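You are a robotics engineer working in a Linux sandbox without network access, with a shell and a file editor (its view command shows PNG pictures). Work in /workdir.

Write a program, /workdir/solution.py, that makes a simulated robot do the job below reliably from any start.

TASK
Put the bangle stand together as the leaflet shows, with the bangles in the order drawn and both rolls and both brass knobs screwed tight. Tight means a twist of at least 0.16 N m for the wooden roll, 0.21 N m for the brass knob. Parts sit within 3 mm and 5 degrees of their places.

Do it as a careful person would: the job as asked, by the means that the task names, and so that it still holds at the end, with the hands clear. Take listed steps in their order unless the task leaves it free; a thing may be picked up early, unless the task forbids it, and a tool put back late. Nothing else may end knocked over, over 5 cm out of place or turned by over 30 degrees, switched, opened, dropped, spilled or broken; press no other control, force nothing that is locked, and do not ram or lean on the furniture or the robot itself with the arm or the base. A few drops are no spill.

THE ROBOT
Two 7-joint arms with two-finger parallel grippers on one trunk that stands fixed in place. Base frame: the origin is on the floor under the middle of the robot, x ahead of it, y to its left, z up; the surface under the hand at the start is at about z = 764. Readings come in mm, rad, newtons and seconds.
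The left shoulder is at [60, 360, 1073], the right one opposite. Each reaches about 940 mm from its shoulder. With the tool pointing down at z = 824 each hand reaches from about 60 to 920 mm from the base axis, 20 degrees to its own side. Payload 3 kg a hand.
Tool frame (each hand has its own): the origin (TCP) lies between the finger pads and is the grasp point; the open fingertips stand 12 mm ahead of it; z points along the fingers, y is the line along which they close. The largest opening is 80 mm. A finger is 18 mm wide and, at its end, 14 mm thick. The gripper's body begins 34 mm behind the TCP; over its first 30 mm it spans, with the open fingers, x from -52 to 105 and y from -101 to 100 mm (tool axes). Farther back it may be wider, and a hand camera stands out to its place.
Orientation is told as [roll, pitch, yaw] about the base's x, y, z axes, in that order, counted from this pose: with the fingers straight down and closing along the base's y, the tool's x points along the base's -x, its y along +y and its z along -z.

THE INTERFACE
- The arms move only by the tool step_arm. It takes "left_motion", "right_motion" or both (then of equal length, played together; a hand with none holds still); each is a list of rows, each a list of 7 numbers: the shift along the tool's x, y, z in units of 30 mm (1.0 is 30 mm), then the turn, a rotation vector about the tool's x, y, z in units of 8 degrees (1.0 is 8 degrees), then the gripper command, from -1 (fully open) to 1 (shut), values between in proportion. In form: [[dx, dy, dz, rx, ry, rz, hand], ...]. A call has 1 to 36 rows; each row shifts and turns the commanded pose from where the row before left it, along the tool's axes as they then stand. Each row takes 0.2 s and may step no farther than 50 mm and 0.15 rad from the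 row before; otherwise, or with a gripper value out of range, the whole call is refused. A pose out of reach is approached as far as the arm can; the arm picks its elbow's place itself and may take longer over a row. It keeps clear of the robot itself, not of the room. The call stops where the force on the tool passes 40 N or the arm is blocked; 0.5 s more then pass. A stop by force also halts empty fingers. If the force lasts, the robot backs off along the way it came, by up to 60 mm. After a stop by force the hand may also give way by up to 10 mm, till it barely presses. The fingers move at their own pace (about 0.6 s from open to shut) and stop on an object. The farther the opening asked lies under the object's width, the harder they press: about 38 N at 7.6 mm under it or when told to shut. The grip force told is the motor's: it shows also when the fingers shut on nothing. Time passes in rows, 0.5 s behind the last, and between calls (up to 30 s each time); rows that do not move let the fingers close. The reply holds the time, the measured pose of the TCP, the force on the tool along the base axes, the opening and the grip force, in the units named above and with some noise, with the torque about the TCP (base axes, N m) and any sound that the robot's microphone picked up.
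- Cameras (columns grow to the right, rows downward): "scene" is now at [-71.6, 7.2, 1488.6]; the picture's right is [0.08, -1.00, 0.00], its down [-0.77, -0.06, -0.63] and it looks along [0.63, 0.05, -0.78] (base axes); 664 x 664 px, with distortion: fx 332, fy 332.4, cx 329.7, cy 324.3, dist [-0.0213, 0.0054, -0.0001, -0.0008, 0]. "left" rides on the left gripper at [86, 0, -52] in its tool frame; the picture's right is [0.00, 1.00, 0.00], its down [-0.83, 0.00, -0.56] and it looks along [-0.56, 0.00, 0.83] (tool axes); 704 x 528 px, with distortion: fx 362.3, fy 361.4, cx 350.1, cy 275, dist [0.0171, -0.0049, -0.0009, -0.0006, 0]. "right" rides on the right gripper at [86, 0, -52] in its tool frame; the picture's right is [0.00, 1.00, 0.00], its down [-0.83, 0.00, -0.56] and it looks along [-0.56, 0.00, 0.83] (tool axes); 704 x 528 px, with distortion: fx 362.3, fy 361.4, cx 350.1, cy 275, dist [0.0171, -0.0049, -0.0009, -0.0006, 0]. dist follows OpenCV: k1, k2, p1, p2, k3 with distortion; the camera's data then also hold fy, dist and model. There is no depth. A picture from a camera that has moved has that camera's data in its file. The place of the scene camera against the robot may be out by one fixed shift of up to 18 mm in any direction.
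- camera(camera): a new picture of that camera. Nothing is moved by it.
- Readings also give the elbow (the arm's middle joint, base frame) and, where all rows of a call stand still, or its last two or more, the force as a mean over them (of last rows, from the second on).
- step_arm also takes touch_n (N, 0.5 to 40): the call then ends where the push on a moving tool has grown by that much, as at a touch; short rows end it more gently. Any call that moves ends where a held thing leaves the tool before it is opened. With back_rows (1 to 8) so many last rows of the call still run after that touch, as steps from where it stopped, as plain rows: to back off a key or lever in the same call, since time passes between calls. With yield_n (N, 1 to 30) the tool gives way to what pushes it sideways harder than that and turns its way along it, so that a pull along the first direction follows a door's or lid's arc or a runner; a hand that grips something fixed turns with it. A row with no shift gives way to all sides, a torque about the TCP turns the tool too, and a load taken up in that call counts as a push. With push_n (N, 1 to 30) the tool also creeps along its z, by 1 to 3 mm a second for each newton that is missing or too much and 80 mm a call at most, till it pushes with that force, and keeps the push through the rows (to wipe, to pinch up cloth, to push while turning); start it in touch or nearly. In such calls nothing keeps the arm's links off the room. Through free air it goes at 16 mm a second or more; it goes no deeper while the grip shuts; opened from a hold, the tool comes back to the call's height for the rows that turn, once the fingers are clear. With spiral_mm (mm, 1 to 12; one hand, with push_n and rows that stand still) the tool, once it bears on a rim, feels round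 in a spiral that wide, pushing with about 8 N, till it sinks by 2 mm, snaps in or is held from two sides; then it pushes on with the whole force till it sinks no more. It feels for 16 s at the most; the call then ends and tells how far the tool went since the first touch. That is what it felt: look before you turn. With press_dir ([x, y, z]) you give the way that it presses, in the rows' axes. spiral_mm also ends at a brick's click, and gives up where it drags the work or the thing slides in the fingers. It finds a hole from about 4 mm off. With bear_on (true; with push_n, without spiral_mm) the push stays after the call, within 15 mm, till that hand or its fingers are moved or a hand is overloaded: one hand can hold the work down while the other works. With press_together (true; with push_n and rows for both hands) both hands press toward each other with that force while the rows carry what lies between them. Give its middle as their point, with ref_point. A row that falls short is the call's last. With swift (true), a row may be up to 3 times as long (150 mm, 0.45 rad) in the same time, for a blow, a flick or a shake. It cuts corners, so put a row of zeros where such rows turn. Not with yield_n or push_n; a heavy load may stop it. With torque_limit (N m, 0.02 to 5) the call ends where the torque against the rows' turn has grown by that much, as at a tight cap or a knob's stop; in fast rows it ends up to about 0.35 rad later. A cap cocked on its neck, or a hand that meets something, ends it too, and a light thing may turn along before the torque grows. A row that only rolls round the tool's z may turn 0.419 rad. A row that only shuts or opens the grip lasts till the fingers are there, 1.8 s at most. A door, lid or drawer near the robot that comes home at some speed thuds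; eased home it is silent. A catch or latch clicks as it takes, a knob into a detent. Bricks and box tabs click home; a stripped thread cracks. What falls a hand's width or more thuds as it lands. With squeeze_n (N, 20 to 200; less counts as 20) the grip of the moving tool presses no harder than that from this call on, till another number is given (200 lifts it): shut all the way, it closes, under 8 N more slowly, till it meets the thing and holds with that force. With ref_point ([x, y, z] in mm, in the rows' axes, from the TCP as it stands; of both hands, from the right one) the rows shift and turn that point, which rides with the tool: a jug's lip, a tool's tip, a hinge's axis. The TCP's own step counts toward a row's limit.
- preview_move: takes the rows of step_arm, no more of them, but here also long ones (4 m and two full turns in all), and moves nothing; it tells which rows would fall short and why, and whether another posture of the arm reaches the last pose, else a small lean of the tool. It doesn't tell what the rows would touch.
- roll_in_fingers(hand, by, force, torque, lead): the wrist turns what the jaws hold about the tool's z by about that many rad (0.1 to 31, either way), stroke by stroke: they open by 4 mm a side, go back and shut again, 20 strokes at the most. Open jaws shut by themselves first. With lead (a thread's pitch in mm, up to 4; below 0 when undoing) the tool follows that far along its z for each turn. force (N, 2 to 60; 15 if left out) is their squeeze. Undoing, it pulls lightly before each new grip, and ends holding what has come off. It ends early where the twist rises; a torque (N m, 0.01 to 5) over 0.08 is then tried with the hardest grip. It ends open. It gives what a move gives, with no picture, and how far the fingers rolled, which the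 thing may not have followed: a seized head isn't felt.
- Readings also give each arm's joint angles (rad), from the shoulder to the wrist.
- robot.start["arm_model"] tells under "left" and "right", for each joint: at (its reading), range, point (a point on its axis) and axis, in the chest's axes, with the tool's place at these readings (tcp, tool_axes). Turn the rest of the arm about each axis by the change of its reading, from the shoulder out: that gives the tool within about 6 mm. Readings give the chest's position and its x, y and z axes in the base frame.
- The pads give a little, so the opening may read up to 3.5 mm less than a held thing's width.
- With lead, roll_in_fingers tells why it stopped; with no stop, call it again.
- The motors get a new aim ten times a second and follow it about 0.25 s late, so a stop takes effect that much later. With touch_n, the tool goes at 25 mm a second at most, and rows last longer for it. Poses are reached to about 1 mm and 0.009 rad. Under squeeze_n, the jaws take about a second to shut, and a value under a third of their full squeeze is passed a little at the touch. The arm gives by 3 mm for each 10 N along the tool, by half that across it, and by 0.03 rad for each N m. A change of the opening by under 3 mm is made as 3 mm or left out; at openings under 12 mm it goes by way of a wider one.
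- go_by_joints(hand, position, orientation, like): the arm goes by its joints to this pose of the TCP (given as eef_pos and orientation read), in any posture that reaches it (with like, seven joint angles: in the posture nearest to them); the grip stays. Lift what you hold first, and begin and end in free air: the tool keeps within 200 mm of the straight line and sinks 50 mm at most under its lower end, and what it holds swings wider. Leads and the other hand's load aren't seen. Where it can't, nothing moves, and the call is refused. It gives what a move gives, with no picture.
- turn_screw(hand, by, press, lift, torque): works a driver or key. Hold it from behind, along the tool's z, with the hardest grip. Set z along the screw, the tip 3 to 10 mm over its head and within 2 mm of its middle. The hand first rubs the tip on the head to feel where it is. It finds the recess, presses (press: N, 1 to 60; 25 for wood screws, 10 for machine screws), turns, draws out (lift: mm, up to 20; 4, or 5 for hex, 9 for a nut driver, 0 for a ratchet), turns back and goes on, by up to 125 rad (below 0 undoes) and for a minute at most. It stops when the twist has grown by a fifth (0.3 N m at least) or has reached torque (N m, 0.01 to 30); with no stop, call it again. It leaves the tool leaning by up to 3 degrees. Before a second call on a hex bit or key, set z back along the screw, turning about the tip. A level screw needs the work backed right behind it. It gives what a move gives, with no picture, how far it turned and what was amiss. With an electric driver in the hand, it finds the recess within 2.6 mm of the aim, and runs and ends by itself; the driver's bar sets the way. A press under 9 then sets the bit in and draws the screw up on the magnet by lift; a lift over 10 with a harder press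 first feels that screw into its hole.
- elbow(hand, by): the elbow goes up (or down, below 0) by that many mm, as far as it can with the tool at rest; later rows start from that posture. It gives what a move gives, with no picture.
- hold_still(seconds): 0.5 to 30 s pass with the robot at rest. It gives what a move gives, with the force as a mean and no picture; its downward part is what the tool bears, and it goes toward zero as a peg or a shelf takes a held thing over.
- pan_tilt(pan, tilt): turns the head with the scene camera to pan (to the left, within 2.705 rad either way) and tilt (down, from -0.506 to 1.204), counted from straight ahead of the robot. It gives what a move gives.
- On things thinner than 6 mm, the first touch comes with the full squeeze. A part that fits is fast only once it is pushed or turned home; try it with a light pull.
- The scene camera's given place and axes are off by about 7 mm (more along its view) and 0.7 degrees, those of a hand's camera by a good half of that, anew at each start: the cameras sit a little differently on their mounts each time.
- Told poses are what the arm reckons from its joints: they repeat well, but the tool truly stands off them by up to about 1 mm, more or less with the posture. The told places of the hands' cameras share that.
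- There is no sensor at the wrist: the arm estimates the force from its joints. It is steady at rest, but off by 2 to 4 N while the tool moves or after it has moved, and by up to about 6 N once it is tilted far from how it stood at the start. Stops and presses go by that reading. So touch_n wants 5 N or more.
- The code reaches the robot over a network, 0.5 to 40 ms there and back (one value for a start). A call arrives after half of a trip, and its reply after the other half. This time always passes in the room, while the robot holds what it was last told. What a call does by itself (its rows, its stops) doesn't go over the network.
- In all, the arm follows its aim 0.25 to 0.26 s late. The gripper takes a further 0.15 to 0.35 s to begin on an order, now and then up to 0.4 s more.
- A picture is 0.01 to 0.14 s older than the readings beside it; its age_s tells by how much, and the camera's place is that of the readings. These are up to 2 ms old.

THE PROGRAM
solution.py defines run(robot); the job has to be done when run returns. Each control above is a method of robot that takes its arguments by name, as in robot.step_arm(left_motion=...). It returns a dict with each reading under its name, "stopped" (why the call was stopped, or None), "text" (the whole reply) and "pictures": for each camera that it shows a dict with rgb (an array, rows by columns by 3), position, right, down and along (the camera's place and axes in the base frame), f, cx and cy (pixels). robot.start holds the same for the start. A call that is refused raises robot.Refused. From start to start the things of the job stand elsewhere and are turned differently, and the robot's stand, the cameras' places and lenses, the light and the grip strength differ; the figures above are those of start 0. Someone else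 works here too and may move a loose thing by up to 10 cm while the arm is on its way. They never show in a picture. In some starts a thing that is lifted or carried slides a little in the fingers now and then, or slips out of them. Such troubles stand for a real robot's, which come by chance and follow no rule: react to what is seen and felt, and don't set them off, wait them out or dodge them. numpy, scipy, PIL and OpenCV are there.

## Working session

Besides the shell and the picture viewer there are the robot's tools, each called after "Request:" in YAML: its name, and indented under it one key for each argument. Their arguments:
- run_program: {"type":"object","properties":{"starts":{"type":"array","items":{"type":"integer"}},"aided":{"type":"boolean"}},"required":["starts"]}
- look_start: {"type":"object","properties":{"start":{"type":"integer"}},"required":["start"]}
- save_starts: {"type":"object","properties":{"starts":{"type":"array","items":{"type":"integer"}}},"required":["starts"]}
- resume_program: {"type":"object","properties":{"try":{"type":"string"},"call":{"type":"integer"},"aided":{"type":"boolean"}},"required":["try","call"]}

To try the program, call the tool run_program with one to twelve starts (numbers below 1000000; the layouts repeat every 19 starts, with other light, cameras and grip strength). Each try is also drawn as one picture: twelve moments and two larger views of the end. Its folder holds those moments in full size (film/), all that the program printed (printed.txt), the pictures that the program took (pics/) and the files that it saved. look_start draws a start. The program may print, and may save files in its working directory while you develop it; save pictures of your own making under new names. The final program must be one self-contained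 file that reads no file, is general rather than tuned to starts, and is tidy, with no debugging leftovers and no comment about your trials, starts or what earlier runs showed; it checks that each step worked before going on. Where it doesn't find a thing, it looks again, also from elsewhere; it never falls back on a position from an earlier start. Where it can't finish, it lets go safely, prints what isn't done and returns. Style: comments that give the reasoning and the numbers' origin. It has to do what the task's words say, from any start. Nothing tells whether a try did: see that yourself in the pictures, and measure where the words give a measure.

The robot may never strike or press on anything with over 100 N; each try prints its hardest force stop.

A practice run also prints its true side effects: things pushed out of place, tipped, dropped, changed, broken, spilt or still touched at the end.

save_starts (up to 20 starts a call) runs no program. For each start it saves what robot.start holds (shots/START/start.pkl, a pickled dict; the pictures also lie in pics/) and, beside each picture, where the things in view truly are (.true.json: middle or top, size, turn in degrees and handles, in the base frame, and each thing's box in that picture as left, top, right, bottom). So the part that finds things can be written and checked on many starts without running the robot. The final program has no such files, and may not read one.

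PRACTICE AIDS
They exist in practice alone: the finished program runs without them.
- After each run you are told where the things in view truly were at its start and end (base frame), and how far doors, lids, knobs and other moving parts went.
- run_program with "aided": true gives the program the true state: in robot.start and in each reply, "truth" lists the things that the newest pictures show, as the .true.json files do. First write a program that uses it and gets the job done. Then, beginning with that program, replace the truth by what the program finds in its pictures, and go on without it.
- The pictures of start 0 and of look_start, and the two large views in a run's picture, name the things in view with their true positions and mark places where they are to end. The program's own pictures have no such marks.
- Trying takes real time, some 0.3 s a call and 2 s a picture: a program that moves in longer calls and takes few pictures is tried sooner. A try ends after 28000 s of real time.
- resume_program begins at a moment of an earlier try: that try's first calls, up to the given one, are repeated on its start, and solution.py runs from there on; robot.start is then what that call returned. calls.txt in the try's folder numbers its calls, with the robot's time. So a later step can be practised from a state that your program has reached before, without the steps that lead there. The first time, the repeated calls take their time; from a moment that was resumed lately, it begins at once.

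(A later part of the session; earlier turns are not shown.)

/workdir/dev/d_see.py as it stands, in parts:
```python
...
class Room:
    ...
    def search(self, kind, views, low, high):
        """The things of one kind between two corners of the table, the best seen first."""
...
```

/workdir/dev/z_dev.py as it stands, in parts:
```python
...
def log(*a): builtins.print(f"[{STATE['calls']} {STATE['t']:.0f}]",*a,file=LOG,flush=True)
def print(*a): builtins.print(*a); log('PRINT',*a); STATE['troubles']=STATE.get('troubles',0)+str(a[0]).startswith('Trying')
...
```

```bash
cd /workdir/runs; sh() { awk -v a=$2 -v b=$3 '{n=substr($1,2)+0} n>=a && n<=b' $1/log.txt | cut -c1-230; }; sh 023_start234 745 824 | sed -e 's/ q \[[^]]*\]//'
```

```text
[745 995]   look 100 l[596.7, 77.2, 896.9] sw[-0.0, 0.0] roll2.20
[745 995]     fit1 base+roll+roll+bar 0.68 moved[2.2, -0.6, -1.9] 1.0deg base@[599.4, 19.0, 787.1] lean0.2 err[2.4, 1.0, -1.9] tilt0 yaw-91.0 hd-1.1
[745 995]     fit1 roll+roll 0.75 moved[-1.3, 0.1, -0.0] 0.3deg base@[598.1, 19.1, 787.1] lean0.2 err[1.1, 1.1, -1.9] tilt0 yaw-91.0 hd-0.8
[745 995]     fit1 base+roll+roll+bar 0.62 moved[6.9, -0.6, -0.9] 5.2deg base@[598.0, 19.4, 788.1] lean0.3 err[1.0, 1.4, -0.9] tilt0 yaw-91.0 hd-1.0
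[745 995]     fit1 roll+roll 0.72 moved[-0.6, -0.9, -0.2] 0.3deg base@[597.3, 18.5, 787.8] lean0.3 err[0.3, 0.5, -1.2] tilt0 yaw-91.0 hd-0.7
[745 995]     fit1  0.52 moved[0.6, -0.3, -0.3] 0.3deg knob@[599.2, 76.7, 880.9] lean0.4 err[1.2, 0.7, -1.1] tilt0 yaw-150.0 
[745 995]  ONSTAND knob [0.6, -0.4, 1.1] lean0.3 screwed35.05
[746 996]    . l 1 2s  [598.7, 76.6, 887.6] F [0.6, -0.8, 1.0] Tz -0.03 g 39.4 0.0  
[747 997]    . l 1 5s  [598.7, 76.7, 887.3] F [1.1, -0.6, 0.3] Tz -0.04 g 26.5 21.9  
[748 998]    . l 1 4s  [595.2, 77.6, 887.3] F [2.0, -1.0, 0.9] Tz -0.01 g 26.5 21.9  
[749 1000]    . l 5 14s {'push_n': 15, 'torque_limit': 0.3} [595.4, 77.0, 886.5] F [-2.3, 2.5, 14.9] Tz -0.03 g 26.5 22.3  
[750 1006]    . l 36 40s {'push_n': 18, 'torque_limit': 0.3} [594.8, 76.5, 884.9] F [-0.5, -0.6, 2.0] Tz 0.0 g 26.5 21.9 stopped in row 17 (left hand): the torque grew by the amount asked; 
[751 1007]    . l 1 5s  [595.8, 76.6, 884.8] F [-0.1, -0.8, 0.5] Tz 0.07 g 38.4 0.1  
[752 1009]    . l 4 2s  [595.8, 76.6, 884.9] F [0.0, -0.9, 0.6] Tz 0.07 g 38.4 0.0  
[753 1010]    . l 1 2s  [596.7, 76.4, 897.2] F [0.0, -1.6, 0.7] Tz 0.11 g 38.4 0.1  
[754 1010]    . l 1 1s  [596.8, 76.7, 897.3] F [0.1, -1.6, 0.0] Tz 0.11 g 38.4 0.0  
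[755 1010]   look 101 l[596.8, 76.7, 897.3] sw[-0.0, 0.0] roll-0.49
[755 1010]     fit1 base+roll+roll+bar 0.64 moved[-2.6, -0.3, -1.7] 1.6deg base@[595.6, 18.8, 787.3] lean0.3 err[0.6, -0.2, -1.7] tilt0 yaw-90.0 hd0.7
[755 1010]     fit1 roll+roll 0.79 moved[0.0, 0.2, 0.2] 0.1deg base@[595.6, 19.0, 787.5] lean0.3 err[0.6, 0.0, -1.5] tilt0 yaw-90.0 hd0.8
[755 1010]     fit1 base+roll+roll+bar 0.46 moved[4.7, -0.4, -0.2] 6.7deg base@[596.9, 19.1, 788.8] lean0.0 err[1.9, 0.1, -0.2] tilt0 yaw-90.0 hd-0.1
[755 1010]     fit1 roll+roll 0.80 moved[-1.5, 0.4, -0.1] 0.4deg base@[595.4, 19.6, 788.7] lean0.0 err[0.4, 0.6, -0.3] tilt0 yaw-90.0 hd0.3
[755 1010]     fit1  0.50 moved[0.0, 0.7, -1.0] 0.1deg knob@[595.2, 77.7, 880.2] lean0.3 err[0.2, 0.7, -1.8] tilt0 yaw58.0 
[755 1010]  ONSTAND knob [0.0, 0.7, 0.1] lean0.1 screwed37.74
[756 1012]    . l 1 2s  [596.0, 78.2, 887.0] F [1.4, -2.2, 0.7] Tz 0.07 g 38.4 0.0  
[757 1013]    . l 1 4s  [596.0, 78.2, 886.5] F [0.9, 0.2, 0.3] Tz 0.04 g 26.5 22.0  
[758 1014]    . l 4 8s {'push_n': 20} [596.2, 77.7, 885.7] F [-7.5, 3.8, 19.4] Tz 0.01 g 26.5 22.3  
[759 1015]    . l 4 10s {'push_n': 20} [596.2, 77.7, 885.0] F [-5.8, 3.5, 19.7] Tz 0.08 g 26.5 22.1  
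[760 1017]    . l 4 16s {'push_n': 20} [596.3, 77.2, 884.2] F [-6.6, 3.4, 19.0] Tz 0.19 g 26.4 22.4  
[761 1018]    . l 4 16s {'push_n': 20} [596.4, 77.2, 884.2] F [-3.2, 0.6, 19.7] Tz 0.26 g 26.4 21.8  
[762 1019]    . l 4 14s {'push_n': 20} [596.5, 77.2, 884.2] F [-3.3, -0.4, 19.7] Tz 0.32 g 26.4 22.1  
[763 1021]    . l 4 14s {'push_n': 20} [596.6, 77.2, 884.1] F [-4.0, 0.0, 20.2] Tz 0.43 g 26.5 21.8  
[764 1022]    . l 4 17s {'push_n': 20} [596.7, 76.9, 884.0] F [-4.5, 0.8, 21.1] Tz 0.34 g 26.7 22.0  
[765 1023]    . l 4 14s {'push_n': 20} [596.8, 76.6, 884.1] F [-3.7, 2.1, 21.2] Tz 0.33 g 26.9 21.2  
[766 1025]    . l 1 9s  [597.1, 76.5, 884.2] F [0.3, -0.5, 0.8] Tz 0.08 g 38.8 0.0  
[767 1026]    . l 4 2s  [597.2, 76.5, 884.2] F [0.3, -0.5, 0.7] Tz 0.08 g 38.8 0.1  
[767 1026]  TWIST 0.26 zero 0.07
[768 1027]    . l 1 1s  [596.2, 77.5, 886.4] F [1.2, -1.2, 0.0] Tz 0.07 g 38.8 0.1  
[769 1028]    . l 1 1s  [597.5, 76.6, 896.3] F [0.1, 0.2, -1.8] Tz 0.0 g 38.8 0.0  
[770 1030]    . l 8 3s  [597.0, 76.4, 896.6] F [0.2, -1.2, -1.2] Tz 0.0 g 38.8 0.1  
[771 1030]    . l 1 2s  [597.2, 77.2, 896.5] F [0.4, -1.7, -0.6] Tz 0.05 g 38.8 0.0  
[772 1030]   look 102 l[597.2, 77.2, 896.5] sw[-0.0, 0.0] roll2.20
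[772 1030]     fit1 base+roll+roll+bar 0.65 moved[2.0, 0.6, -1.0] 1.2deg base@[597.5, 19.6, 788.0] lean0.3 err[0.5, 1.6, -1.0] tilt0 yaw-90.0 hd-0.3
[772 1030]     fit1 roll+roll 0.73 moved[-0.6, -1.2, -0.1] 0.3deg base@[596.9, 18.5, 787.9] lean0.3 err[-0.1, 0.5, -1.1] tilt0 yaw-90.0 hd-0.1
[772 1030]     fit1 base+roll+roll+bar 0.63 moved[8.2, 0.0, -0.9] 4.9deg base@[597.5, 19.3, 788.1] lean0.3 err[0.5, 1.3, -0.9] tilt0 yaw-90.0 hd-0.3
[772 1030]     fit1 roll+roll 0.74 moved[-0.6, -0.9, -0.1] 0.3deg base@[596.9, 18.5, 787.9] lean0.3 err[-0.1, 0.5, -1.1] tilt0 yaw-90.0 hd-0.0
[772 1030]     fit1  0.53 moved[0.4, 0.5, 0.4] 0.3deg knob@[597.8, 76.9, 881.0] lean0.5 err[0.8, 0.9, -1.0] tilt0 yaw52.0 
[772 1030]  ONSTAND knob [0.4, 0.4, 0.5] lean0.3 screwed37.98
[773 1032]    . l 1 2s  [598.2, 77.1, 887.8] F [1.3, -1.4, 0.7] Tz 0.04 g 38.8 0.2  
[774 1033]    . l 1 5s  [597.7, 77.0, 886.9] F [0.6, -1.8, 0.9] Tz 0.04 g 27.4 21.8  
[775 1037]    . l 36 32s {'push_n': 18, 'torque_limit': 0.3} [598.7, 76.7, 883.0] F [-0.4, -1.2, 1.1] Tz 0.02 g 26.5 21.7 stopped in row 12 (left hand): the torque grew by the amount asked; t
[776 1038]    . l 1 8s  [598.6, 76.8, 883.0] F [-0.3, -1.3, -0.2] Tz 0.05 g 38.4 0.1  
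[777 1040]    . l 4 5s  [598.6, 76.7, 883.0] F [-0.4, -1.3, -0.3] Tz 0.05 g 38.4 0.0  
[778 1040]    . l 1 1s  [598.5, 76.8, 897.4] F [-0.2, -2.2, -0.6] Tz -0.06 g 38.4 0.0  
[779 1041]    . l 1 1s  [598.5, 76.7, 897.4] F [-0.3, -2.1, -0.4] Tz -0.05 g 38.4 0.0  
[780 1041]   look 103 l[598.5, 76.7, 897.4] sw[-0.0, 0.0] roll1.82
[780 1041]     fit1 base+roll+roll+bar 0.60 moved[1.5, -0.5, -0.7] 0.3deg base@[598.3, 18.0, 788.3] lean0.2 err[0.3, -0.0, -0.7] tilt0 yaw-90.0 hd0.1
[780 1041]     fit1 roll+roll 0.72 moved[-0.6, 0.1, -0.1] 0.2deg base@[597.6, 18.1, 788.2] lean0.2 err[-0.4, 0.1, -0.8] tilt0 yaw-90.0 hd-0.1
[780 1041]     fit1 base+roll+roll+bar 0.57 moved[7.6, -0.9, -0.7] 6.2deg base@[598.3, 18.0, 788.3] lean0.2 err[0.3, 0.0, -0.7] tilt0 yaw-90.0 hd0.1
[780 1041]     fit1 roll+roll 0.72 moved[-0.6, 0.0, -0.1] 0.2deg base@[597.6, 18.1, 788.2] lean0.2 err[-0.4, 0.1, -0.8] tilt0 yaw-90.0 hd-0.1
[780 1041]     fit1  0.54 moved[-0.9, -0.4, -0.6] 0.1deg knob@[597.2, 75.7, 880.7] lean0.2 err[-0.8, -0.3, -1.3] tilt0 yaw52.0 
[780 1041]  ONSTAND knob [-0.9, -0.4, -0.2] lean0.1 screwed38.36
[781 1042]    . l 1 2s  [597.3, 75.6, 887.7] F [1.0, -2.0, 0.6] Tz 0.08 g 38.4 0.1  
[782 1044]    . l 1 4s  [597.3, 75.6, 887.5] F [1.0, -1.4, 0.2] Tz 0.07 g 26.5 21.8  
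[783 1045]    . l 4 8s {'push_n': 20} [597.7, 75.8, 887.1] F [-4.3, 2.6, 18.8] Tz 0.13 g 26.5 22.0  
[784 1046]    . l 4 10s {'push_n': 20} [598.2, 75.6, 885.6] F [-4.9, 1.5, 20.4] Tz 0.02 g 26.5 22.1  
[785 1048]    . l 4 10s {'push_n': 20} [598.2, 75.6, 884.7] F [-5.1, 2.6, 19.8] Tz 0.12 g 26.5 21.9  
[786 1049]    . l 4 17s {'push_n': 20} [598.2, 75.6, 884.1] F [-2.6, 1.9, 19.4] Tz 0.27 g 26.4 21.8  
[787 1050]    . l 4 16s {'push_n': 20} [598.4, 75.6, 884.1] F [-2.6, 3.7, 21.0] Tz 0.25 g 26.4 22.3  
[788 1052]    . l 4 18s {'push_n': 20} [598.5, 75.6, 883.9] F [-2.3, 2.8, 18.3] Tz 0.17 g 26.5 21.8  
[789 1053]    . l 4 13s {'push_n': 20} [598.9, 75.7, 883.7] F [-3.6, 2.7, 20.9] Tz 0.24 g 26.9 21.7  
[790 1054]    . l 4 10s {'push_n': 20} [599.2, 75.7, 883.6] F [-2.5, 2.4, 20.2] Tz 0.31 g 26.9 22.6  
[791 1056]    . l 1 14s  [599.0, 75.8, 883.6] F [-0.2, -1.4, 1.3] Tz -0.03 g 38.9 0.1  
[792 1058]    . l 4 2s  [599.0, 75.8, 883.7] F [-0.4, -1.3, 1.3] Tz -0.03 g 38.9 0.0  
[792 1058]  TWIST 0.30 zero 0.05
[793 1058]    . l 1 2s  [597.3, 75.3, 887.0] F [0.6, -0.4, 0.2] Tz -0.08 g 38.9 0.1  
[794 1059]    . l 1 2s  [597.7, 76.1, 897.2] F [-0.9, -0.5, -1.6] Tz -0.06 g 38.9 0.0  
[795 1060]    . l 2 2s  [598.2, 76.3, 897.3] F [0.3, -1.4, -0.3] Tz -0.02 g 38.9 0.1  
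[796 1061]    . l 1 1s  [598.5, 76.3, 897.4] F [0.5, -2.0, 0.1] Tz -0.01 g 38.9 0.1  
[797 1061]   look 104 l[598.5, 76.3, 897.4] sw[0.0, 0.0] roll2.21
[797 1061]     fit1 base+roll+roll+bar 0.66 moved[1.8, 0.7, -1.0] 0.6deg base@[599.3, 18.8, 788.0] lean0.3 err[0.3, 0.8, -1.0] tilt0 yaw-90.0 hd-0.5
[797 1061]     fit1 roll+roll 0.73 moved[-0.7, -1.0, -0.1] 0.2deg base@[598.7, 17.8, 787.9] lean0.3 err[-0.3, -0.2, -1.1] tilt0 yaw-90.0 hd-0.3
[797 1061]     fit1 base+roll+roll+bar 0.64 moved[7.8, -1.6, -1.0] 5.5deg base@[599.3, 16.7, 788.0] lean0.3 err[0.3, -1.3, -1.0] tilt0 yaw-90.0 hd-0.6
[797 1061]     fit1 roll+roll 0.80 moved[-0.9, 0.8, 0.0] 0.2deg base@[598.5, 17.5, 788.0] lean0.3 err[-0.5, -0.5, -1.0] tilt0 yaw-90.0 hd-0.4
[797 1061]     fit1  0.46 moved[0.3, 0.3, 0.5] 0.2deg knob@[599.8, 76.1, 881.0] lean0.5 err[0.8, 0.1, -1.0] tilt0 yaw50.0 
[797 1061]  ONSTAND knob [0.3, 0.3, 0.5] lean0.2 screwed38.60
[798 1062]    . l 1 2s  [599.6, 76.1, 888.3] F [-0.2, -0.1, 1.0] Tz 0.05 g 38.9 0.0  
[799 1064]    . l 1 4s  [599.6, 76.1, 888.1] F [-0.2, -0.3, 1.1] Tz 0.06 g 27.4 22.2  
[800 1064]    . l 1 6s  [596.1, 77.3, 888.0] F [3.8, 0.0, -0.6] Tz 0.25 g 27.4 21.8  
[801 1070]    . l 36 39s {'push_n': 18, 'torque_limit': 0.3} [596.6, 77.4, 883.9] F [-1.9, 0.1, 1.8] Tz 0.08 g 26.9 21.8 stopped in row 18 (left hand): the torque grew by the amount asked; th
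[802 1071]    . l 1 6s  [597.4, 77.4, 883.8] F [-0.6, -1.7, 0.8] Tz 0.1 g 38.9 0.1  
[803 1072]    . l 4 2s  [597.4, 77.5, 883.9] F [-0.5, -1.6, 0.8] Tz 0.1 g 38.9 0.1  
[804 1073]    . l 1 3s  [597.4, 77.3, 897.3] F [0.6, 0.2, -1.1] Tz -0.04 g 38.9 0.1  
[805 1074]    . l 1 1s  [597.6, 77.2, 897.5] F [0.3, -0.4, -1.2] Tz -0.04 g 38.9 0.0  
[806 1074]   look 105 l[597.6, 77.2, 897.5] sw[-0.0, 0.0] roll1.58
[806 1074]     fit1 base+roll+roll+bar 0.66 moved[-0.5, -4.4, -0.8] 0.5deg base@[598.1, 13.4, 788.2] lean0.1 err[0.1, -0.6, -0.8] tilt0 yaw-91.0 hd-0.8
[806 1074]     fit1 roll+roll 0.73 moved[-0.5, 0.3, 0.0] 0.1deg base@[597.7, 13.6, 788.3] lean0.1 err[-0.3, -0.4, -0.7] tilt0 yaw-91.0 hd-0.7
[806 1074]     fit1 base+roll+roll+bar 0.63 moved[5.6, -4.8, -0.8] 5.5deg base@[598.1, 13.4, 788.2] lean0.2 err[0.1, -0.6, -0.8] tilt0 yaw-91.0 hd-0.8
[806 1074]     fit1 roll+roll 0.73 moved[-0.5, 0.2, 0.0] 0.1deg base@[597.6, 13.6, 788.2] lean0.2 err[-0.4, -0.4, -0.8] tilt0 yaw-91.0 hd-0.7
[806 1074]     fit1  0.48 moved[0.4, 0.5, -0.1] 0.2deg knob@[599.0, 72.1, 881.3] lean0.3 err[-0.0, 0.1, -0.7] tilt0 yaw49.0 
[806 1074]  ONSTAND knob [0.4, 0.5, 0.4] lean0.2 screwed39.23
[807 1075]    . l 1 2s  [599.4, 72.0, 888.3] F [-0.9, -1.1, 0.0] Tz -0.1 g 38.9 0.1  
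[808 1076]    . l 1 6s  [599.4, 72.1, 887.2] F [0.4, -0.5, 0.5] Tz -0.03 g 26.7 22.2  
[809 1078]    . l 4 12s {'push_n': 20} [600.4, 72.2, 884.6] F [-5.2, 2.8, 17.3] Tz 0.08 g 26.9 22.4  
[810 1079]    . l 4 14s {'push_n': 20} [600.7, 72.2, 884.2] F [-6.7, 4.4, 21.3] Tz 0.15 g 27.0 22.2  
[811 1080]    . l 4 17s {'push_n': 20} [600.9, 72.1, 884.1] F [-3.2, 3.0, 18.6] Tz 0.29 g 27.0 22.1  
[812 1082]    . l 4 15s {'push_n': 20} [601.1, 72.0, 883.9] F [-3.7, 2.7, 19.9] Tz 0.3 g 27.2 21.5  
[813 1083]    . l 4 13s {'push_n': 20} [601.2, 71.8, 883.9] F [-2.7, 2.0, 18.6] Tz 0.25 g 27.4 21.6  
[814 1084]    . l 4 11s {'push_n': 20} [601.3, 71.7, 883.9] F [-3.7, 3.5, 20.7] Tz 0.21 g 27.4 21.6  
[815 1085]    . l 4 11s {'push_n': 20} [601.4, 71.6, 883.9] F [-2.7, 3.8, 20.2] Tz 0.23 g 27.5 22.2  
[816 1087]    . l 4 12s {'push_n': 20} [601.3, 71.5, 883.9] F [-2.7, 1.6, 19.4] Tz 0.24 g 27.5 22.0  
[817 1089]    . l 1 12s  [601.2, 71.5, 883.9] F [0.5, -0.8, -0.2] Tz 0.0 g 38.4 0.0  
[818 1090]    . l 4 2s  [601.2, 71.5, 884.0] F [0.6, -1.2, -0.2] Tz -0.02 g 38.4 0.1  
[818 1090]  TWIST 0.20 zero 0.1
[819 1091]    . l 1 1s  [599.2, 72.3, 885.9] F [1.3, -1.6, -0.2] Tz -0.07 g 38.4 0.0  
[820 1092]    . l 1 1s  [601.4, 71.4, 898.0] F [0.5, -1.0, -1.0] Tz -0.02 g 38.4 0.0  
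[821 1093]    . l 3 2s  [601.9, 71.3, 897.8] F [0.0, -0.6, -0.2] Tz -0.1 g 38.4 0.1  
[822 1093]    . l 1 1s  [601.8, 71.0, 897.6] F [0.1, -1.2, -0.1] Tz -0.09 g 38.4 0.1  
[823 1093]   look 106 l[601.8, 71.0, 897.6] sw[-0.0, 0.0] roll2.20
[823 1093]     fit1 base+roll+roll+bar 0.65 moved[1.5, 0.8, -1.0] 1.1deg base@[599.1, 14.5, 788.0] lean0.3 err[0.1, 1.5, -1.0] tilt0 yaw-91.0 hd-1.7
[823 1093]     fit1 roll+roll 0.77 moved[-0.6, -0.9, -0.3] 0.2deg base@[598.5, 13.5, 787.7] lean0.3 err[-0.5, 0.5, -1.3] tilt0 yaw-91.0 hd-1.5
[823 1093]     fit1 base+roll+roll+bar 0.63 moved[7.6, -1.3, -1.1] 5.0deg base@[599.1, 12.8, 787.9] lean0.4 err[0.1, -0.2, -1.1] tilt0 yaw-91.0 hd-1.7
[823 1093]     fit1 roll+roll 0.81 moved[-0.8, 0.3, -0.0] 0.2deg base@[598.3, 13.1, 787.9] lean0.3 err[-0.7, 0.1, -1.1] tilt0 yaw-91.0 hd-1.5
[823 1093]     fit1  0.50 moved[0.5, 0.7, -0.2] 0.2deg knob@[601.1, 72.2, 880.6] lean0.3 err[1.1, 1.2, -1.4] tilt0 yaw47.0 
[823 1093]  ONSTAND knob [0.5, 0.7, 0.3] lean0.2 screwed39.47
[824 1095]    . l 1 3s  [601.5, 71.9, 887.9] F [0.1, -0.6, 0.3] Tz -0.02 g 38.4 0.1  
```

```bash
cd /workdir/runs; sh() { awk -v a=$2 -v b=$3 '{n=substr($1,2)+0} n>=a && n<=b' $1/log.txt | cut -c1-230; }; sh 023_start234 880 1083 | sed -e 's/ q \[[^]]*\]//' | grep -E "push_n|fit1 knob|fit1  |TWIST" | cut -c1-170 | head -70
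```

```text
[884 1176]     fit1  0.49 moved[-1.1, 0.2, -0.9] 0.1deg knob@[594.6, 76.2, 880.6] lean0.2 err[-1.4, 0.2, -1.4] tilt0 yaw44.0 
[887 1180]    . l 4 7s {'push_n': 20} [595.8, 76.0, 883.9] F [-3.0, 0.4, 16.2] Tz -0.06 g 27.4 21.7  
[888 1181]    . l 4 10s {'push_n': 20} [596.3, 76.0, 883.8] F [-4.5, 1.7, 19.6] Tz 0.07 g 27.4 22.0  
[889 1182]    . l 4 10s {'push_n': 20} [596.2, 75.9, 883.8] F [-2.1, 0.2, 20.7] Tz 0.02 g 27.4 21.8  
[890 1184]    . l 4 10s {'push_n': 20} [596.3, 75.9, 883.8] F [-1.4, -1.0, 19.9] Tz 0.07 g 27.2 22.0  
[891 1185]    . l 4 8s {'push_n': 20} [596.4, 75.9, 884.1] F [-0.8, 0.3, 20.1] Tz 0.07 g 27.0 21.6  
[892 1186]    . l 4 10s {'push_n': 20} [596.4, 75.9, 884.1] F [-1.0, -0.5, 18.3] Tz 0.2 g 27.0 21.5  
[893 1188]    . l 4 10s {'push_n': 20} [596.6, 75.9, 884.1] F [-0.9, 0.2, 19.6] Tz 0.13 g 26.9 22.3  
[894 1189]    . l 4 12s {'push_n': 20} [596.8, 75.7, 883.0] F [-0.2, 1.0, 19.7] Tz 0.01 g 26.9 22.0  
[896 1193]  TWIST 0.06 zero -0.09
[901 1196]     fit1  0.48 moved[0.4, 0.5, 0.4] 0.2deg knob@[596.9, 76.5, 880.5] lean0.4 err[0.9, 0.5, -1.5] tilt0 yaw44.0 
[904 1201]    . l 36 15s {'push_n': 18, 'torque_limit': 0.3} [596.7, 76.1, 884.2] F [-1.6, -1.0, 0.2] Tz -0.12 g 27.5 21.8 stopped in row 5 (left hand): the torque grew b
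[909 1204]     fit1  0.48 moved[0.3, -0.0, 0.4] 0.3deg knob@[597.0, 76.2, 880.9] lean0.4 err[1.0, 0.2, -1.1] tilt0 yaw44.0 
[912 1208]    . l 4 9s {'push_n': 20} [598.5, 76.5, 884.2] F [-2.3, 2.5, 15.7] Tz -0.05 g 27.5 22.6  
[913 1210]    . l 4 11s {'push_n': 20} [598.5, 76.2, 884.0] F [-3.2, 2.9, 19.3] Tz 0.02 g 27.5 21.7  
[914 1211]    . l 4 10s {'push_n': 20} [598.4, 75.8, 883.7] F [-4.4, 0.5, 20.5] Tz 0.1 g 27.5 22.0  
[915 1212]    . l 4 10s {'push_n': 20} [598.4, 75.6, 883.7] F [-5.4, -0.1, 20.1] Tz 0.06 g 27.4 22.1  
[916 1214]    . l 4 9s {'push_n': 20} [598.5, 75.6, 883.7] F [-3.6, 1.3, 19.4] Tz 0.0 g 27.4 22.3  
[917 1215]    . l 4 10s {'push_n': 20} [598.5, 75.4, 883.7] F [-3.0, 0.1, 19.6] Tz -0.06 g 27.4 22.1  
[918 1216]    . l 4 12s {'push_n': 20} [598.5, 75.3, 883.7] F [-3.7, 0.6, 19.4] Tz -0.09 g 27.2 22.1  
[919 1218]    . l 4 10s {'push_n': 20} [598.4, 75.1, 884.0] F [-7.2, 1.1, 21.5] Tz -0.03 g 27.0 21.9  
[921 1221]  TWIST 0.06 zero -0.01
[926 1224]     fit1  0.48 moved[0.1, -0.3, -1.0] 0.2deg knob@[598.3, 74.9, 880.2] lean0.3 err[0.3, -0.1, -1.8] tilt0 yaw44.0 
[930 1234]    . l 36 51s {'push_n': 18, 'torque_limit': 0.3} [597.4, 76.3, 883.9] F [-0.8, -1.4, 0.4] Tz 0.06 g 26.9 21.9 stopped in row 20 (left hand): the torque grew b
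[957 1281]     fit1  0.55 moved[-0.1, 0.0, -0.7] 0.1deg knob@[595.8, 75.5, 880.2] lean0.2 err[-0.2, -0.5, -1.8] tilt0 yaw44.0 
[960 1285]    . l 36 12s {'push_n': 18, 'torque_limit': 0.3} [594.6, 74.8, 884.1] F [-0.5, -0.2, -0.6] Tz -0.12 g 27.5 21.5 stopped in row 5 (left hand): the torque grew 
[965 1289]     fit1  0.48 moved[-0.4, -0.0, 0.2] 0.2deg knob@[595.4, 75.4, 881.0] lean0.3 err[-0.6, -0.6, -1.0] tilt0 yaw45.0 
[968 1293]    . l 4 9s {'push_n': 20} [596.6, 75.4, 884.0] F [-4.0, 2.0, 16.9] Tz -0.04 g 27.5 21.9  
[969 1294]    . l 4 11s {'push_n': 20} [596.5, 75.3, 883.9] F [-3.1, 2.1, 19.9] Tz 0.09 g 27.5 22.3  
[970 1295]    . l 4 11s {'push_n': 20} [596.5, 75.2, 883.8] F [-2.5, -0.6, 19.0] Tz 0.07 g 27.5 21.4  
[971 1297]    . l 4 10s {'push_n': 20} [596.5, 75.0, 883.8] F [-5.1, -0.1, 21.4] Tz 0.09 g 27.5 21.6  
[972 1298]    . l 4 9s {'push_n': 20} [596.7, 75.1, 883.8] F [-5.8, -0.3, 20.9] Tz 0.1 g 27.4 22.1  
[973 1299]    . l 4 10s {'push_n': 20} [596.6, 75.0, 883.8] F [-3.2, -0.8, 20.6] Tz 0.0 g 27.4 22.4  
[974 1301]    . l 4 10s {'push_n': 20} [596.6, 74.9, 883.8] F [-3.4, 1.8, 19.0] Tz -0.01 g 27.4 22.5  
[975 1302]    . l 4 10s {'push_n': 20} [596.8, 74.9, 883.8] F [-2.1, 1.5, 19.8] Tz -0.03 g 27.2 22.0  
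[977 1305]  TWIST 0.07 zero -0.03
[982 1308]     fit1  0.50 moved[0.6, 0.8, -0.1] 0.2deg knob@[598.9, 77.2, 879.9] lean0.4 err[0.9, 1.2, -2.1] tilt0 yaw44.0 
[986 1313]    . l 36 15s {'push_n': 18, 'torque_limit': 0.3} [595.5, 77.0, 883.1] F [-0.2, -1.8, 1.8] Tz -0.04 g 27.5 21.3 stopped in row 4 (left hand): the torque grew b
[991 1316]     fit1  0.45 moved[-0.4, -0.4, 0.3] 0.3deg knob@[594.2, 75.3, 880.6] lean0.5 err[0.2, -0.7, -1.4] tilt0 yaw44.0 
[994 1320]    . l 4 9s {'push_n': 20} [594.7, 75.3, 884.1] F [-5.5, 2.2, 19.1] Tz 0.15 g 27.5 21.7  
[995 1322]    . l 4 11s {'push_n': 20} [594.9, 75.1, 884.1] F [-6.2, 2.1, 21.5] Tz 0.23 g 27.5 22.3  
[996 1323]    . l 4 10s {'push_n': 20} [594.9, 74.9, 884.1] F [-5.6, 2.5, 20.0] Tz 0.23 g 27.5 21.8  
[997 1324]    . l 4 9s {'push_n': 20} [595.2, 74.8, 884.0] F [-6.7, 2.1, 19.6] Tz 0.24 g 27.5 22.5  
[998 1326]    . l 4 10s {'push_n': 20} [595.2, 74.7, 883.8] F [-5.1, 2.3, 20.6] Tz 0.22 g 27.5 21.8  
[999 1327]    . l 4 9s {'push_n': 20} [595.2, 74.5, 883.8] F [-7.3, 1.9, 20.1] Tz 0.17 g 27.4 22.4  
[1000 1328]    . l 4 10s {'push_n': 20} [595.0, 74.4, 883.8] F [-3.9, 2.0, 20.0] Tz 0.16 g 27.4 21.9  
[1001 1330]    . l 4 10s {'push_n': 20} [595.1, 74.3, 883.8] F [-5.4, 0.1, 20.0] Tz 0.17 g 27.2 22.2  
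[1003 1333]  TWIST 0.15 zero -0.01
[1008 1336]     fit1  0.46 moved[0.5, 0.9, 0.0] 0.3deg knob@[596.9, 75.8, 880.7] lean0.5 err[0.9, 0.8, -1.3] tilt0 yaw43.0 
[1011 1340]    . l 36 13s {'push_n': 18, 'torque_limit': 0.3} [596.0, 75.5, 884.2] F [0.2, -0.5, 0.5] Tz -0.14 g 27.5 22.0 stopped in row 5 (left hand): the torque grew b
[1016 1344]     fit1  0.46 moved[0.7, 0.2, 0.3] 0.2deg knob@[597.3, 76.1, 880.6] lean0.2 err[1.3, 0.1, -1.4] tilt0 yaw43.0 
[1019 1348]    . l 4 9s {'push_n': 20} [598.6, 76.2, 884.1] F [-3.1, 1.6, 17.7] Tz 0.08 g 27.5 22.4  
[1020 1350]    . l 4 10s {'push_n': 20} [598.6, 75.9, 884.0] F [-3.4, 4.0, 20.9] Tz 0.18 g 27.5 21.4  
[1021 1351]    . l 4 11s {'push_n': 20} [598.6, 75.9, 883.9] F [-5.9, 2.9, 18.6] Tz 0.15 g 27.5 22.4  
[1022 1352]    . l 4 10s {'push_n': 20} [598.5, 75.6, 883.9] F [-5.2, 0.9, 19.4] Tz 0.17 g 27.4 22.2  
[1023 1354]    . l 4 10s {'push_n': 20} [598.6, 75.5, 883.9] F [-5.1, 1.0, 20.4] Tz 0.18 g 27.4 22.3  
[1024 1355]    . l 4 10s {'push_n': 20} [598.6, 75.4, 883.9] F [-2.2, 0.9, 19.9] Tz 0.12 g 27.4 21.9  
[1025 1356]    . l 4 11s {'push_n': 20} [598.6, 75.0, 884.0] F [-2.2, 0.5, 18.1] Tz 0.15 g 27.2 22.3  
[1026 1357]    . l 4 11s {'push_n': 20} [598.5, 74.8, 884.0] F [-4.8, 1.0, 19.1] Tz 0.1 g 27.0 22.3  
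[1028 1360]  TWIST 0.15 zero -0.05
[1033 1363]     fit1  0.54 moved[0.4, -1.1, -2.6] 0.3deg knob@[600.4, 77.4, 878.2] lean0.4 err[2.4, 2.4, -3.8] tilt0 yaw43.0 
[1037 1373]    . l 36 49s {'push_n': 18, 'torque_limit': 0.3} [597.9, 75.6, 883.8] F [0.0, -0.5, 0.0] Tz -0.04 g 26.9 22.3 stopped in row 21 (left hand): the torque grew 
[1042 1377]     fit1  0.50 moved[0.4, 0.3, 0.4] 0.4deg knob@[595.0, 75.2, 881.4] lean0.5 err[0.0, 0.2, -0.6] tilt0 yaw43.0 
[1045 1381]    . l 4 10s {'push_n': 20} [596.7, 75.3, 884.7] F [-4.1, 1.3, 18.2] Tz 0.1 g 27.2 21.9  
[1046 1382]    . l 4 10s {'push_n': 20} [597.0, 75.3, 884.2] F [-5.2, 1.5, 20.3] Tz 0.15 g 27.0 22.2  
[1047 1384]    . l 4 11s {'push_n': 20} [597.5, 75.3, 883.7] F [-2.3, 0.8, 19.3] Tz 0.22 g 27.4 21.9  
[1048 1385]    . l 4 11s {'push_n': 20} [597.7, 75.3, 883.7] F [-2.3, -1.1, 19.2] Tz 0.23 g 27.4 21.8  
[1049 1386]    . l 4 11s {'push_n': 20} [598.0, 74.9, 884.0] F [-2.5, -1.2, 20.4] Tz 0.23 g 27.4 22.4  
[1050 1387]    . l 4 10s {'push_n': 20} [598.0, 74.9, 884.0] F [-0.4, -0.1, 20.2] Tz 0.23 g 27.5 22.3  
[1051 1389]    . l 4 11s {'push_n': 20} [598.1, 74.8, 884.0] F [0.4, -0.5, 19.6] Tz 0.2 g 27.5 21.9  
```

```bash
cd /workdir/runs; cat > /tmp/tw.py <<'E'
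import re,glob,sys
for D in sorted(sum((glob.glob(f'/workdir/runs/{p}_*') for p in sys.argv[1:]),[])):
    out={};step=None;seq=[];yaw=None;base=None
    for l in open(D+'/log.txt'):
        m=re.search(r'STEP (\w+) (\w+)',l)
        if m: step=(m[1],m[2])
        m=re.search(r"\{'push_n': 20\} \[[^]]*, ([\d.]+)\] F .* Tz (\S+) g (\S+) (\S+)",l)
        if m: seq.append([float(x) for x in m.groups()])
        m=re.search(r'base@.* yaw(\S+)',l)
        if m: base=float(m[1])
        m=re.search(r'fit1  \S+ .* (knob|roll)@.* yaw(\S+)',l)
        if m: yaw=float(m[2])
        if 'ONSTAND' in l and step[0]=='knob': out.setdefault(step,[]).append(f'{(yaw-base)%360:.0f}')
        m=re.search(r'TWIST (\S+)',l)
        if m:
            if step[0]=='knob': out[step].append(f'<{m[1]} n{len(seq)} z{seq[-1][0]} g{seq[0][2]}-{seq[-1][2]} F{seq[-1][3]:.0f}>')
            seq=[]
    for k,v in out.items():
        i=[x[0]=='<' for x in v].index(True) if any(x[0]=='<' for x in v) else 0
        print(D[-12:],k[1][0],' '.join(v[max(i-1,0):])[:330])
E
python3 /tmp/tw.py 017 018 019 023
```

```text
017_start210 l 140 <0.35 n6 z884.4 g26.3-26.6 F29> 138
017_start210 r 195 <0.42 n8 z884.5 g26.3-26.3 F29> 191
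017_start211 l 50 <0.34 n5 z884.3 g25.8-26.0 F42> 48
017_start211 r 195 <0.34 n8 z884.2 g26.0-27.0 F42> 192
017_start212 l 145 <0.39 n7 z884.5 g26.2-26.5 F37> 142
017_start212 r 192 <0.37 n8 z884.9 g26.2-26.5 F37> 188
017_start213 l 54 <0.34 n8 z884.8 g26.2-26.2 F36> 48
017_start213 r 324 <0.40 n5 z884.7 g26.2-26.2 F36> 323
018_start214 l 150 <0.42 n4 z884.7 g26.2-26.2 F41> 148
018_start214 r 197 <0.40 n7 z884.5 g26.2-26.9 F41> 196
018_start219 l 57 <0.28 n8 z884.0 g26.6-27.2 F31> 54 54 <0.40 n7 z884.0 g26.3-26.8 F31> 53
018_start219 r 192 <0.23 n8 z884.5 g26.6-27.1 F31> 188 188 <0.51 n6 z884.7 g26.4-25.9 F30> 186
018_start222 l 35 <0.38 n5 z885.2 g26.4-26.7 F32> 32
018_start222 r 198 <0.21 n8 z885.5 g26.4-26.4 F32> 187 187 <0.39 n3 z884.4 g27.3-27.3 F32> 186
019_start217 l 53 <0.23 n8 z884.3 g26.5-26.7 F31> 47 45 <0.22 n8 z884.4 g26.7-27.3 F31> 45 44 <0.17 n8 z884.3 g26.5-27.2 F31> 44 44 <0.06 n8 z884.1 g27.2-26.5 F31> 44 43 <0.31 n8 z884.2 g26.5-27.2 F30> 42
019_start217 r 186 <0.26 n8 z885.5 g26.2-27.2 F31> 185 184 <0.26 n8 z885.9 g26.3-26.9 F31> 183 183 <0.34 n7 z885.9 g26.3-26.5 F31> 183
019_start218 l 149 <0.48 n7 z884.3 g26.3-26.0 F34> 145
019_start218 r 41 <-0.12 n8 z892.6 g27.2-27.2 F34> 27 136 243 352 102 209 320 206 <0.32 n8 z884.9 g26.6-27.2 F33> 201
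019_start224 l 175 <0.02 n8 z885.2 g26.4-26.0 F30> 162 52 <0.44 n5 z884.6 g26.4-26.6 F31> 49
019_start224 r 199 <0.43 n7 z884.6 g26.4-26.2 F32> 196
019_start227 l 108 <-0.03 n8 z891.2 g26.4-26.1 F26> 96 207 315 59 171 278 29 <-0.14 n8 z885.7 g27.3-27.1 F26> 19 131 51 <0.45 n5 z884.5 g26.8-27.1 F27> 47
019_start227 r 27 <-0.05 n8 z890.3 g27.4-27.4 F27> 14 120 236 342 94 202 308 202 <0.38 n3 z884.7 g26.8-27.1 F27> 201
023_start228 l 151 <0.43 n7 z885.1 g26.0-25.6 F43> 145
023_start228 r 205 <0.34 n8 z883.3 g25.6-26.4 F44> 201
023_start234 l 148 <0.26 n8 z884.1 g26.5-26.9 F21> 142 142 <0.30 n8 z883.6 g26.5-26.9 F23> 140 140 <0.20 n8 z883.9 g26.9-27.5 F22> 138 139 <0.20 n8 z883.9 g27.0-26.4 F22> 138 137 <0.29 n8 z883.8 g26.5-26.9 F22> 138 137 <0.06 n8 z883.0 g27.4-26.9 F22> 137 137 <0.06 n8 z884.0 g27.5-27.0 F22> 137 136 137 <0.07 n8 z883.8 g27.5-27.2 F22> 136 136 <0
023_start234 r 209 <0.10 n8 z885.3 g27.5-27.4 F22> 197 85 <0.00 n8 z884.8 g26.7-26.7 F22> 69 208 <0.46 n2 z883.1 g27.5-27.5 F22> 208
023_start235 l 13 <-0.00 n8 z885.5 g26.5-26.0 F32> 2 291 <0.04 n8 z885.2 g26.5-26.2 F33> 283 154 <0.02 n8 z884.8 g26.3-25.9 F32> 141 49 <0.40 n6 z884.4 g26.2-26.0 F33> 45
023_start235 r 15 <-0.03 n8 z890.1 g27.3-27.3 F33> 2 107 227 214 <0.28 n1 z889.3 g26.5-26.5 F33> 207 329 79 187 288 189 <0.41 n5 z884.8 g26.5-26.9 F33> 188
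023_start239 l 58 <0.24 n8 z884.0 g26.6-26.9 F25> 53 53 <0.34 n4 z884.4 g26.6-25.9 F24> 53
023_start239 r 192 <0.28 n8 z884.6 g26.6-26.9 F25> 187 187 <0.26 n8 z884.5 g26.9-26.2 F25> 187 187 <0.23 n8 z884.4 g26.2-26.6 F25> 186 186 <0.28 n8 z884.6 g26.2-26.9 F25> 185 185 <0.06 n8 z884.5 g27.3-26.6 F25> 185 185 <0.14 n8 z884.4 g27.3-26.6 F25> 184 185 <0.23 n8 z884.4 g26.9-26.2 F25> 184 184 185 <0.24 n8 z884.8 g26.6-26.2 F25> 184 184 <0
```

```bash
cd /workdir/runs; cat > /tmp/tw2.py <<'E'
import re,glob,sys
import numpy as np
for D in sorted(sum((glob.glob(f'/workdir/runs/{p}_*') for p in sys.argv[1:]),[])):
    step=None;seq=[];last=None;k=0
    for l in open(D+'/log.txt'):
        m=re.search(r'STEP (\w+) (\w+)',l)
        if m: step=(m[1],m[2]);k=0
        m=re.search(r" Tz (\S+) g (\S+) (\S+)",l)
        if m:
            last=float(m[1])
            if "{'push_n': 20}" in l: seq.append([float(x) for x in m.groups()])
        m=re.search(r'TWIST (\S+) zero (\S+)',l)
        if m:
            z=(float(m[2])+last)/2; k+=1
            if k<5: print(D[-3:],step[0][0]+step[1][0],f'F{seq[0][2]:.0f} dz{last-float(m[2]):+.2f}',' '.join(f'{100*(s[0]-z):.0f}' for s in seq))
            seq=[]
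E
python3 /tmp/tw2.py 017 018 019 023 | awk '{printf "%-52s", $0; if (NR%3==0) print ""}'
```

```text
210 rl F29 dz+0.09 24 26 26 15 26 57                210 rr F29 dz+0.07 30                               210 kl F29 dz+0.10 29 7 19 23 13 35                 
210 kr F29 dz-0.05 10 14 12 2 14 30 36 42           211 rl F42 dz-0.07 24 26 18 26 26 28 20 24          211 rl F42 dz+0.06 43                               
211 rr F42 dz-0.01 29 36                            211 kl F43 dz+0.06 3 1 20 25 34                     211 kr F42 dz-0.06 24 20 20 17 28 22 32 34          
212 rl F37 dz+0.07 46                               212 rr F37 dz+0.20 -3 3 3 5 28                      212 kl F37 dz+0.09 26 20 14 24 24 26 38             
212 kr F37 dz+0.00 -1 3 0 0 7 26 13 37              213 rl F35 dz-0.02 29 30 39                         213 rr F36 dz-0.02 15 19 23 28 21 23 11 18          
213 rr F36 dz+0.08 39                               213 kl F36 dz+0.01 8 10 6 5 8 30 26 34              213 kr F35 dz+0.06 16 13 4 30 40                    
214 rl F41 dz+0.06 15 19 25 27 28 18 17 33          214 rr F41 dz+0.14 3 7 14 16 27                     214 kl F41 dz-0.10 20 10 35 42                      
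214 kr F41 dz-0.04 12 22 26 25 28 33 40             219 rl F31 dz+0.05 8 8 -4 -10 -8 6 -6 2             219 rl F31 dz-0.06 18 25 17 22 21 19 39             
219 rr F31 dz-0.13 16 27 26 18 28 34 38             219 kl F31 dz-0.09 2 20 20 36 36 30 30 28           219 kl F31 dz+0.04 4 9 11 27 31 33 40               
219 kr F31 dz-0.09 2 6 18 26 29 18 23 24            219 kr F31 dz+0.01 -16 19 10 26 34 50               220 rl F23 dz-0.04 10 8 6 26 25 28 29 44            
220 rr F23 dz-0.02 11 23 31 28 31 30 25 27          222 rl F32 dz+0.12 -1 -6 5 7 5 7 -1 -0              222 rl F32 dz-0.14 5 11 21 10 27 14 32 37           
222 rr F32 dz-0.06 -2 10 6 7 9 22 18 17             222 rr F31 dz+0.12 14 23 54                         222 kl F32 dz+0.01 24 16 26 30 38                   
222 kr F32 dz-0.14 -20 -4 -3 1 15 12 11 21          222 kr F31 dz+0.05 -4 4 38                          217 rl F31 dz+0.09 -8 8 26 15 20 18 24 34           
217 rr F31 dz+0.08 -22 -10 23 20 30                 217 kl F31 dz-0.05 1 14 21 30 30 28 20 24           217 kl F31 dz+0.00 10 14 18 20 23 21 14 22          
217 kl F31 dz-0.20 0 15 28 32 28 30 21 17           217 kl F31 dz+0.00 -15 1 2 3 3 7 -1 6               217 kr F31 dz-0.04 5 25 24 28 32 21 30 26           
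217 kr F31 dz+0.00 -9 8 32 35 25 23 22 26           217 kr F31 dz+0.05 1 1 26 24 22 26 34               218 rl F34 dz-0.07 22 22 22 20 22 26 46             
218 rr F34 dz+0.04 12 16 28 53                      218 kl F34 dz-0.05 18 16 16 18 34 38 48             218 kr F34 dz+0.13 -8 -16 -16 -6 -12 -0 -10 -12     
218 kr F34 dz-0.03 9 18 23 22 32 8 34 32            224 rl F31 dz+0.17 10 4 -7 20 30                    224 rr F31 dz-0.20 9 11 5 5 16 4 5 -4               
224 rr F31 dz-0.12 -4 -4 9 5 11 20 13 23            224 rr F30 dz-0.13 8 4 12 24 18 26 30 48            224 kl F31 dz+0.00 5 7 -4 -11 -6 -6 5 2             
224 kl F31 dz-0.07 6 22 24 34 44                    224 kr F31 dz+0.06 6 14 4 -13 8 33 43               227 rl F27 dz+0.13 -4 10 9 18 19 26                 
227 rr F27 dz-0.08 -8 13 25 12 14 16 14 21          227 rr F27 dz+0.15 -10 -2 20 36                     227 kl F27 dz+0.03 -1 6 -4 -3 -10 6 -6 -3           
227 kl F27 dz-0.27 -11 2 14 5 14 8 1 -14            227 kl F27 dz+0.01 13 2 -2 24 45                    227 kr F27 dz-0.26 5 1 2 15 4 1 -2 -5               
227 kr F27 dz+0.07 16 29 38                         228 rl F44 dz+0.08 47                               228 rr F44 dz+0.08 28                               
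228 kl F44 dz-0.13 10 16 36 38 36 36 44             228 kr F43 dz-0.16 19 24 26 25 28 18 15 34          234 rl F22 dz+0.16 12 11 42                         
234 rr F22 dz-0.14 -7 -10 -11 -8 -8 -7 -16 1        234 rr F22 dz-0.19 22 26 28 26 29 26 18 29          234 kl F22 dz+0.01 -7 0 12 18 24 36 26 26           
234 kl F22 dz-0.08 12 1 11 26 24 16 23 30           234 kl F22 dz-0.12 4 11 25 26 21 17 19 20           234 kl F22 dz-0.06 -5 18 13 13 27 8 21 20           
234 kl F22 dz-0.15 6 20 18 20 20 10 10 8            234 kl F22 dz+0.06 13 21 21 22 20 15 14 15          234 kl F22 dz-0.01 14 24 20 22 24 18 20 16          
234 kl F22 dz-0.14 17 22 29 30 30 30 27 16          234 kr F22 dz+0.09 -6 -4 -5 2 5 7 3 10              234 kr F22 dz+0.00 8 3 1 0 -2 -3 1 0                
234 kr F22 dz+0.02 -1 46                            235 rl F33 dz-0.18 19 11 4 0 -1 -8 -7 -9            235 rl F34 dz-0.03 25 26 22 40                      
235 rr F33 dz+0.22 13 7 -2 -9 -6 10 13 18           235 rr F33 dz+0.19 2 15 12 1 3 3 -2 9               235 rr F33 dz+0.08 10 1 3 17 8 23 25 17             
235 rr F33 dz+0.10 10 6 3 26 31                     235 kl F33 dz-0.07 -12 -5 -1 6 5 6 -0 -0            235 kl F33 dz+0.04 -3 4 10 8 2 -4 -0 4              
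235 kl F33 dz+0.06 5 2 5 5 1 1 -5 2                 235 kl F33 dz+0.07 -1 9 5 16 32 40                  235 kr F33 dz-0.16 1 9 18 8 -10 -8 -7 -3            
235 kr F33 dz+0.41 28                               235 kr F33 dz-0.08 37 38 26 31 41                   239 rl F25 dz+0.10 -2 3 23 29                       
239 rr F24 dz-0.03 26 34                            239 kl F25 dz-0.14 -13 10 24 31 27 29 20 24         239 kl F26 dz+0.13 0 12 25 34                       
239 kr F25 dz-0.08 0 8 15 22 24 29 22 28            239 kr F25 dz+0.01 8 2 4 24 18 24 26 26             239 kr F25 dz-0.12 18 10 8 7 16 36 29 23            
239 kr F25 dz-0.05 16 14 10 22 34 22 25 28          239 kr F25 dz-0.04 -11 -12 15 13 20 17 26 24        239 kr F25 dz-0.03 -14 -3 12 12 15 16 24 24         
239 kr F25 dz+0.06 13 17 30 28 25 32 29 32          
```

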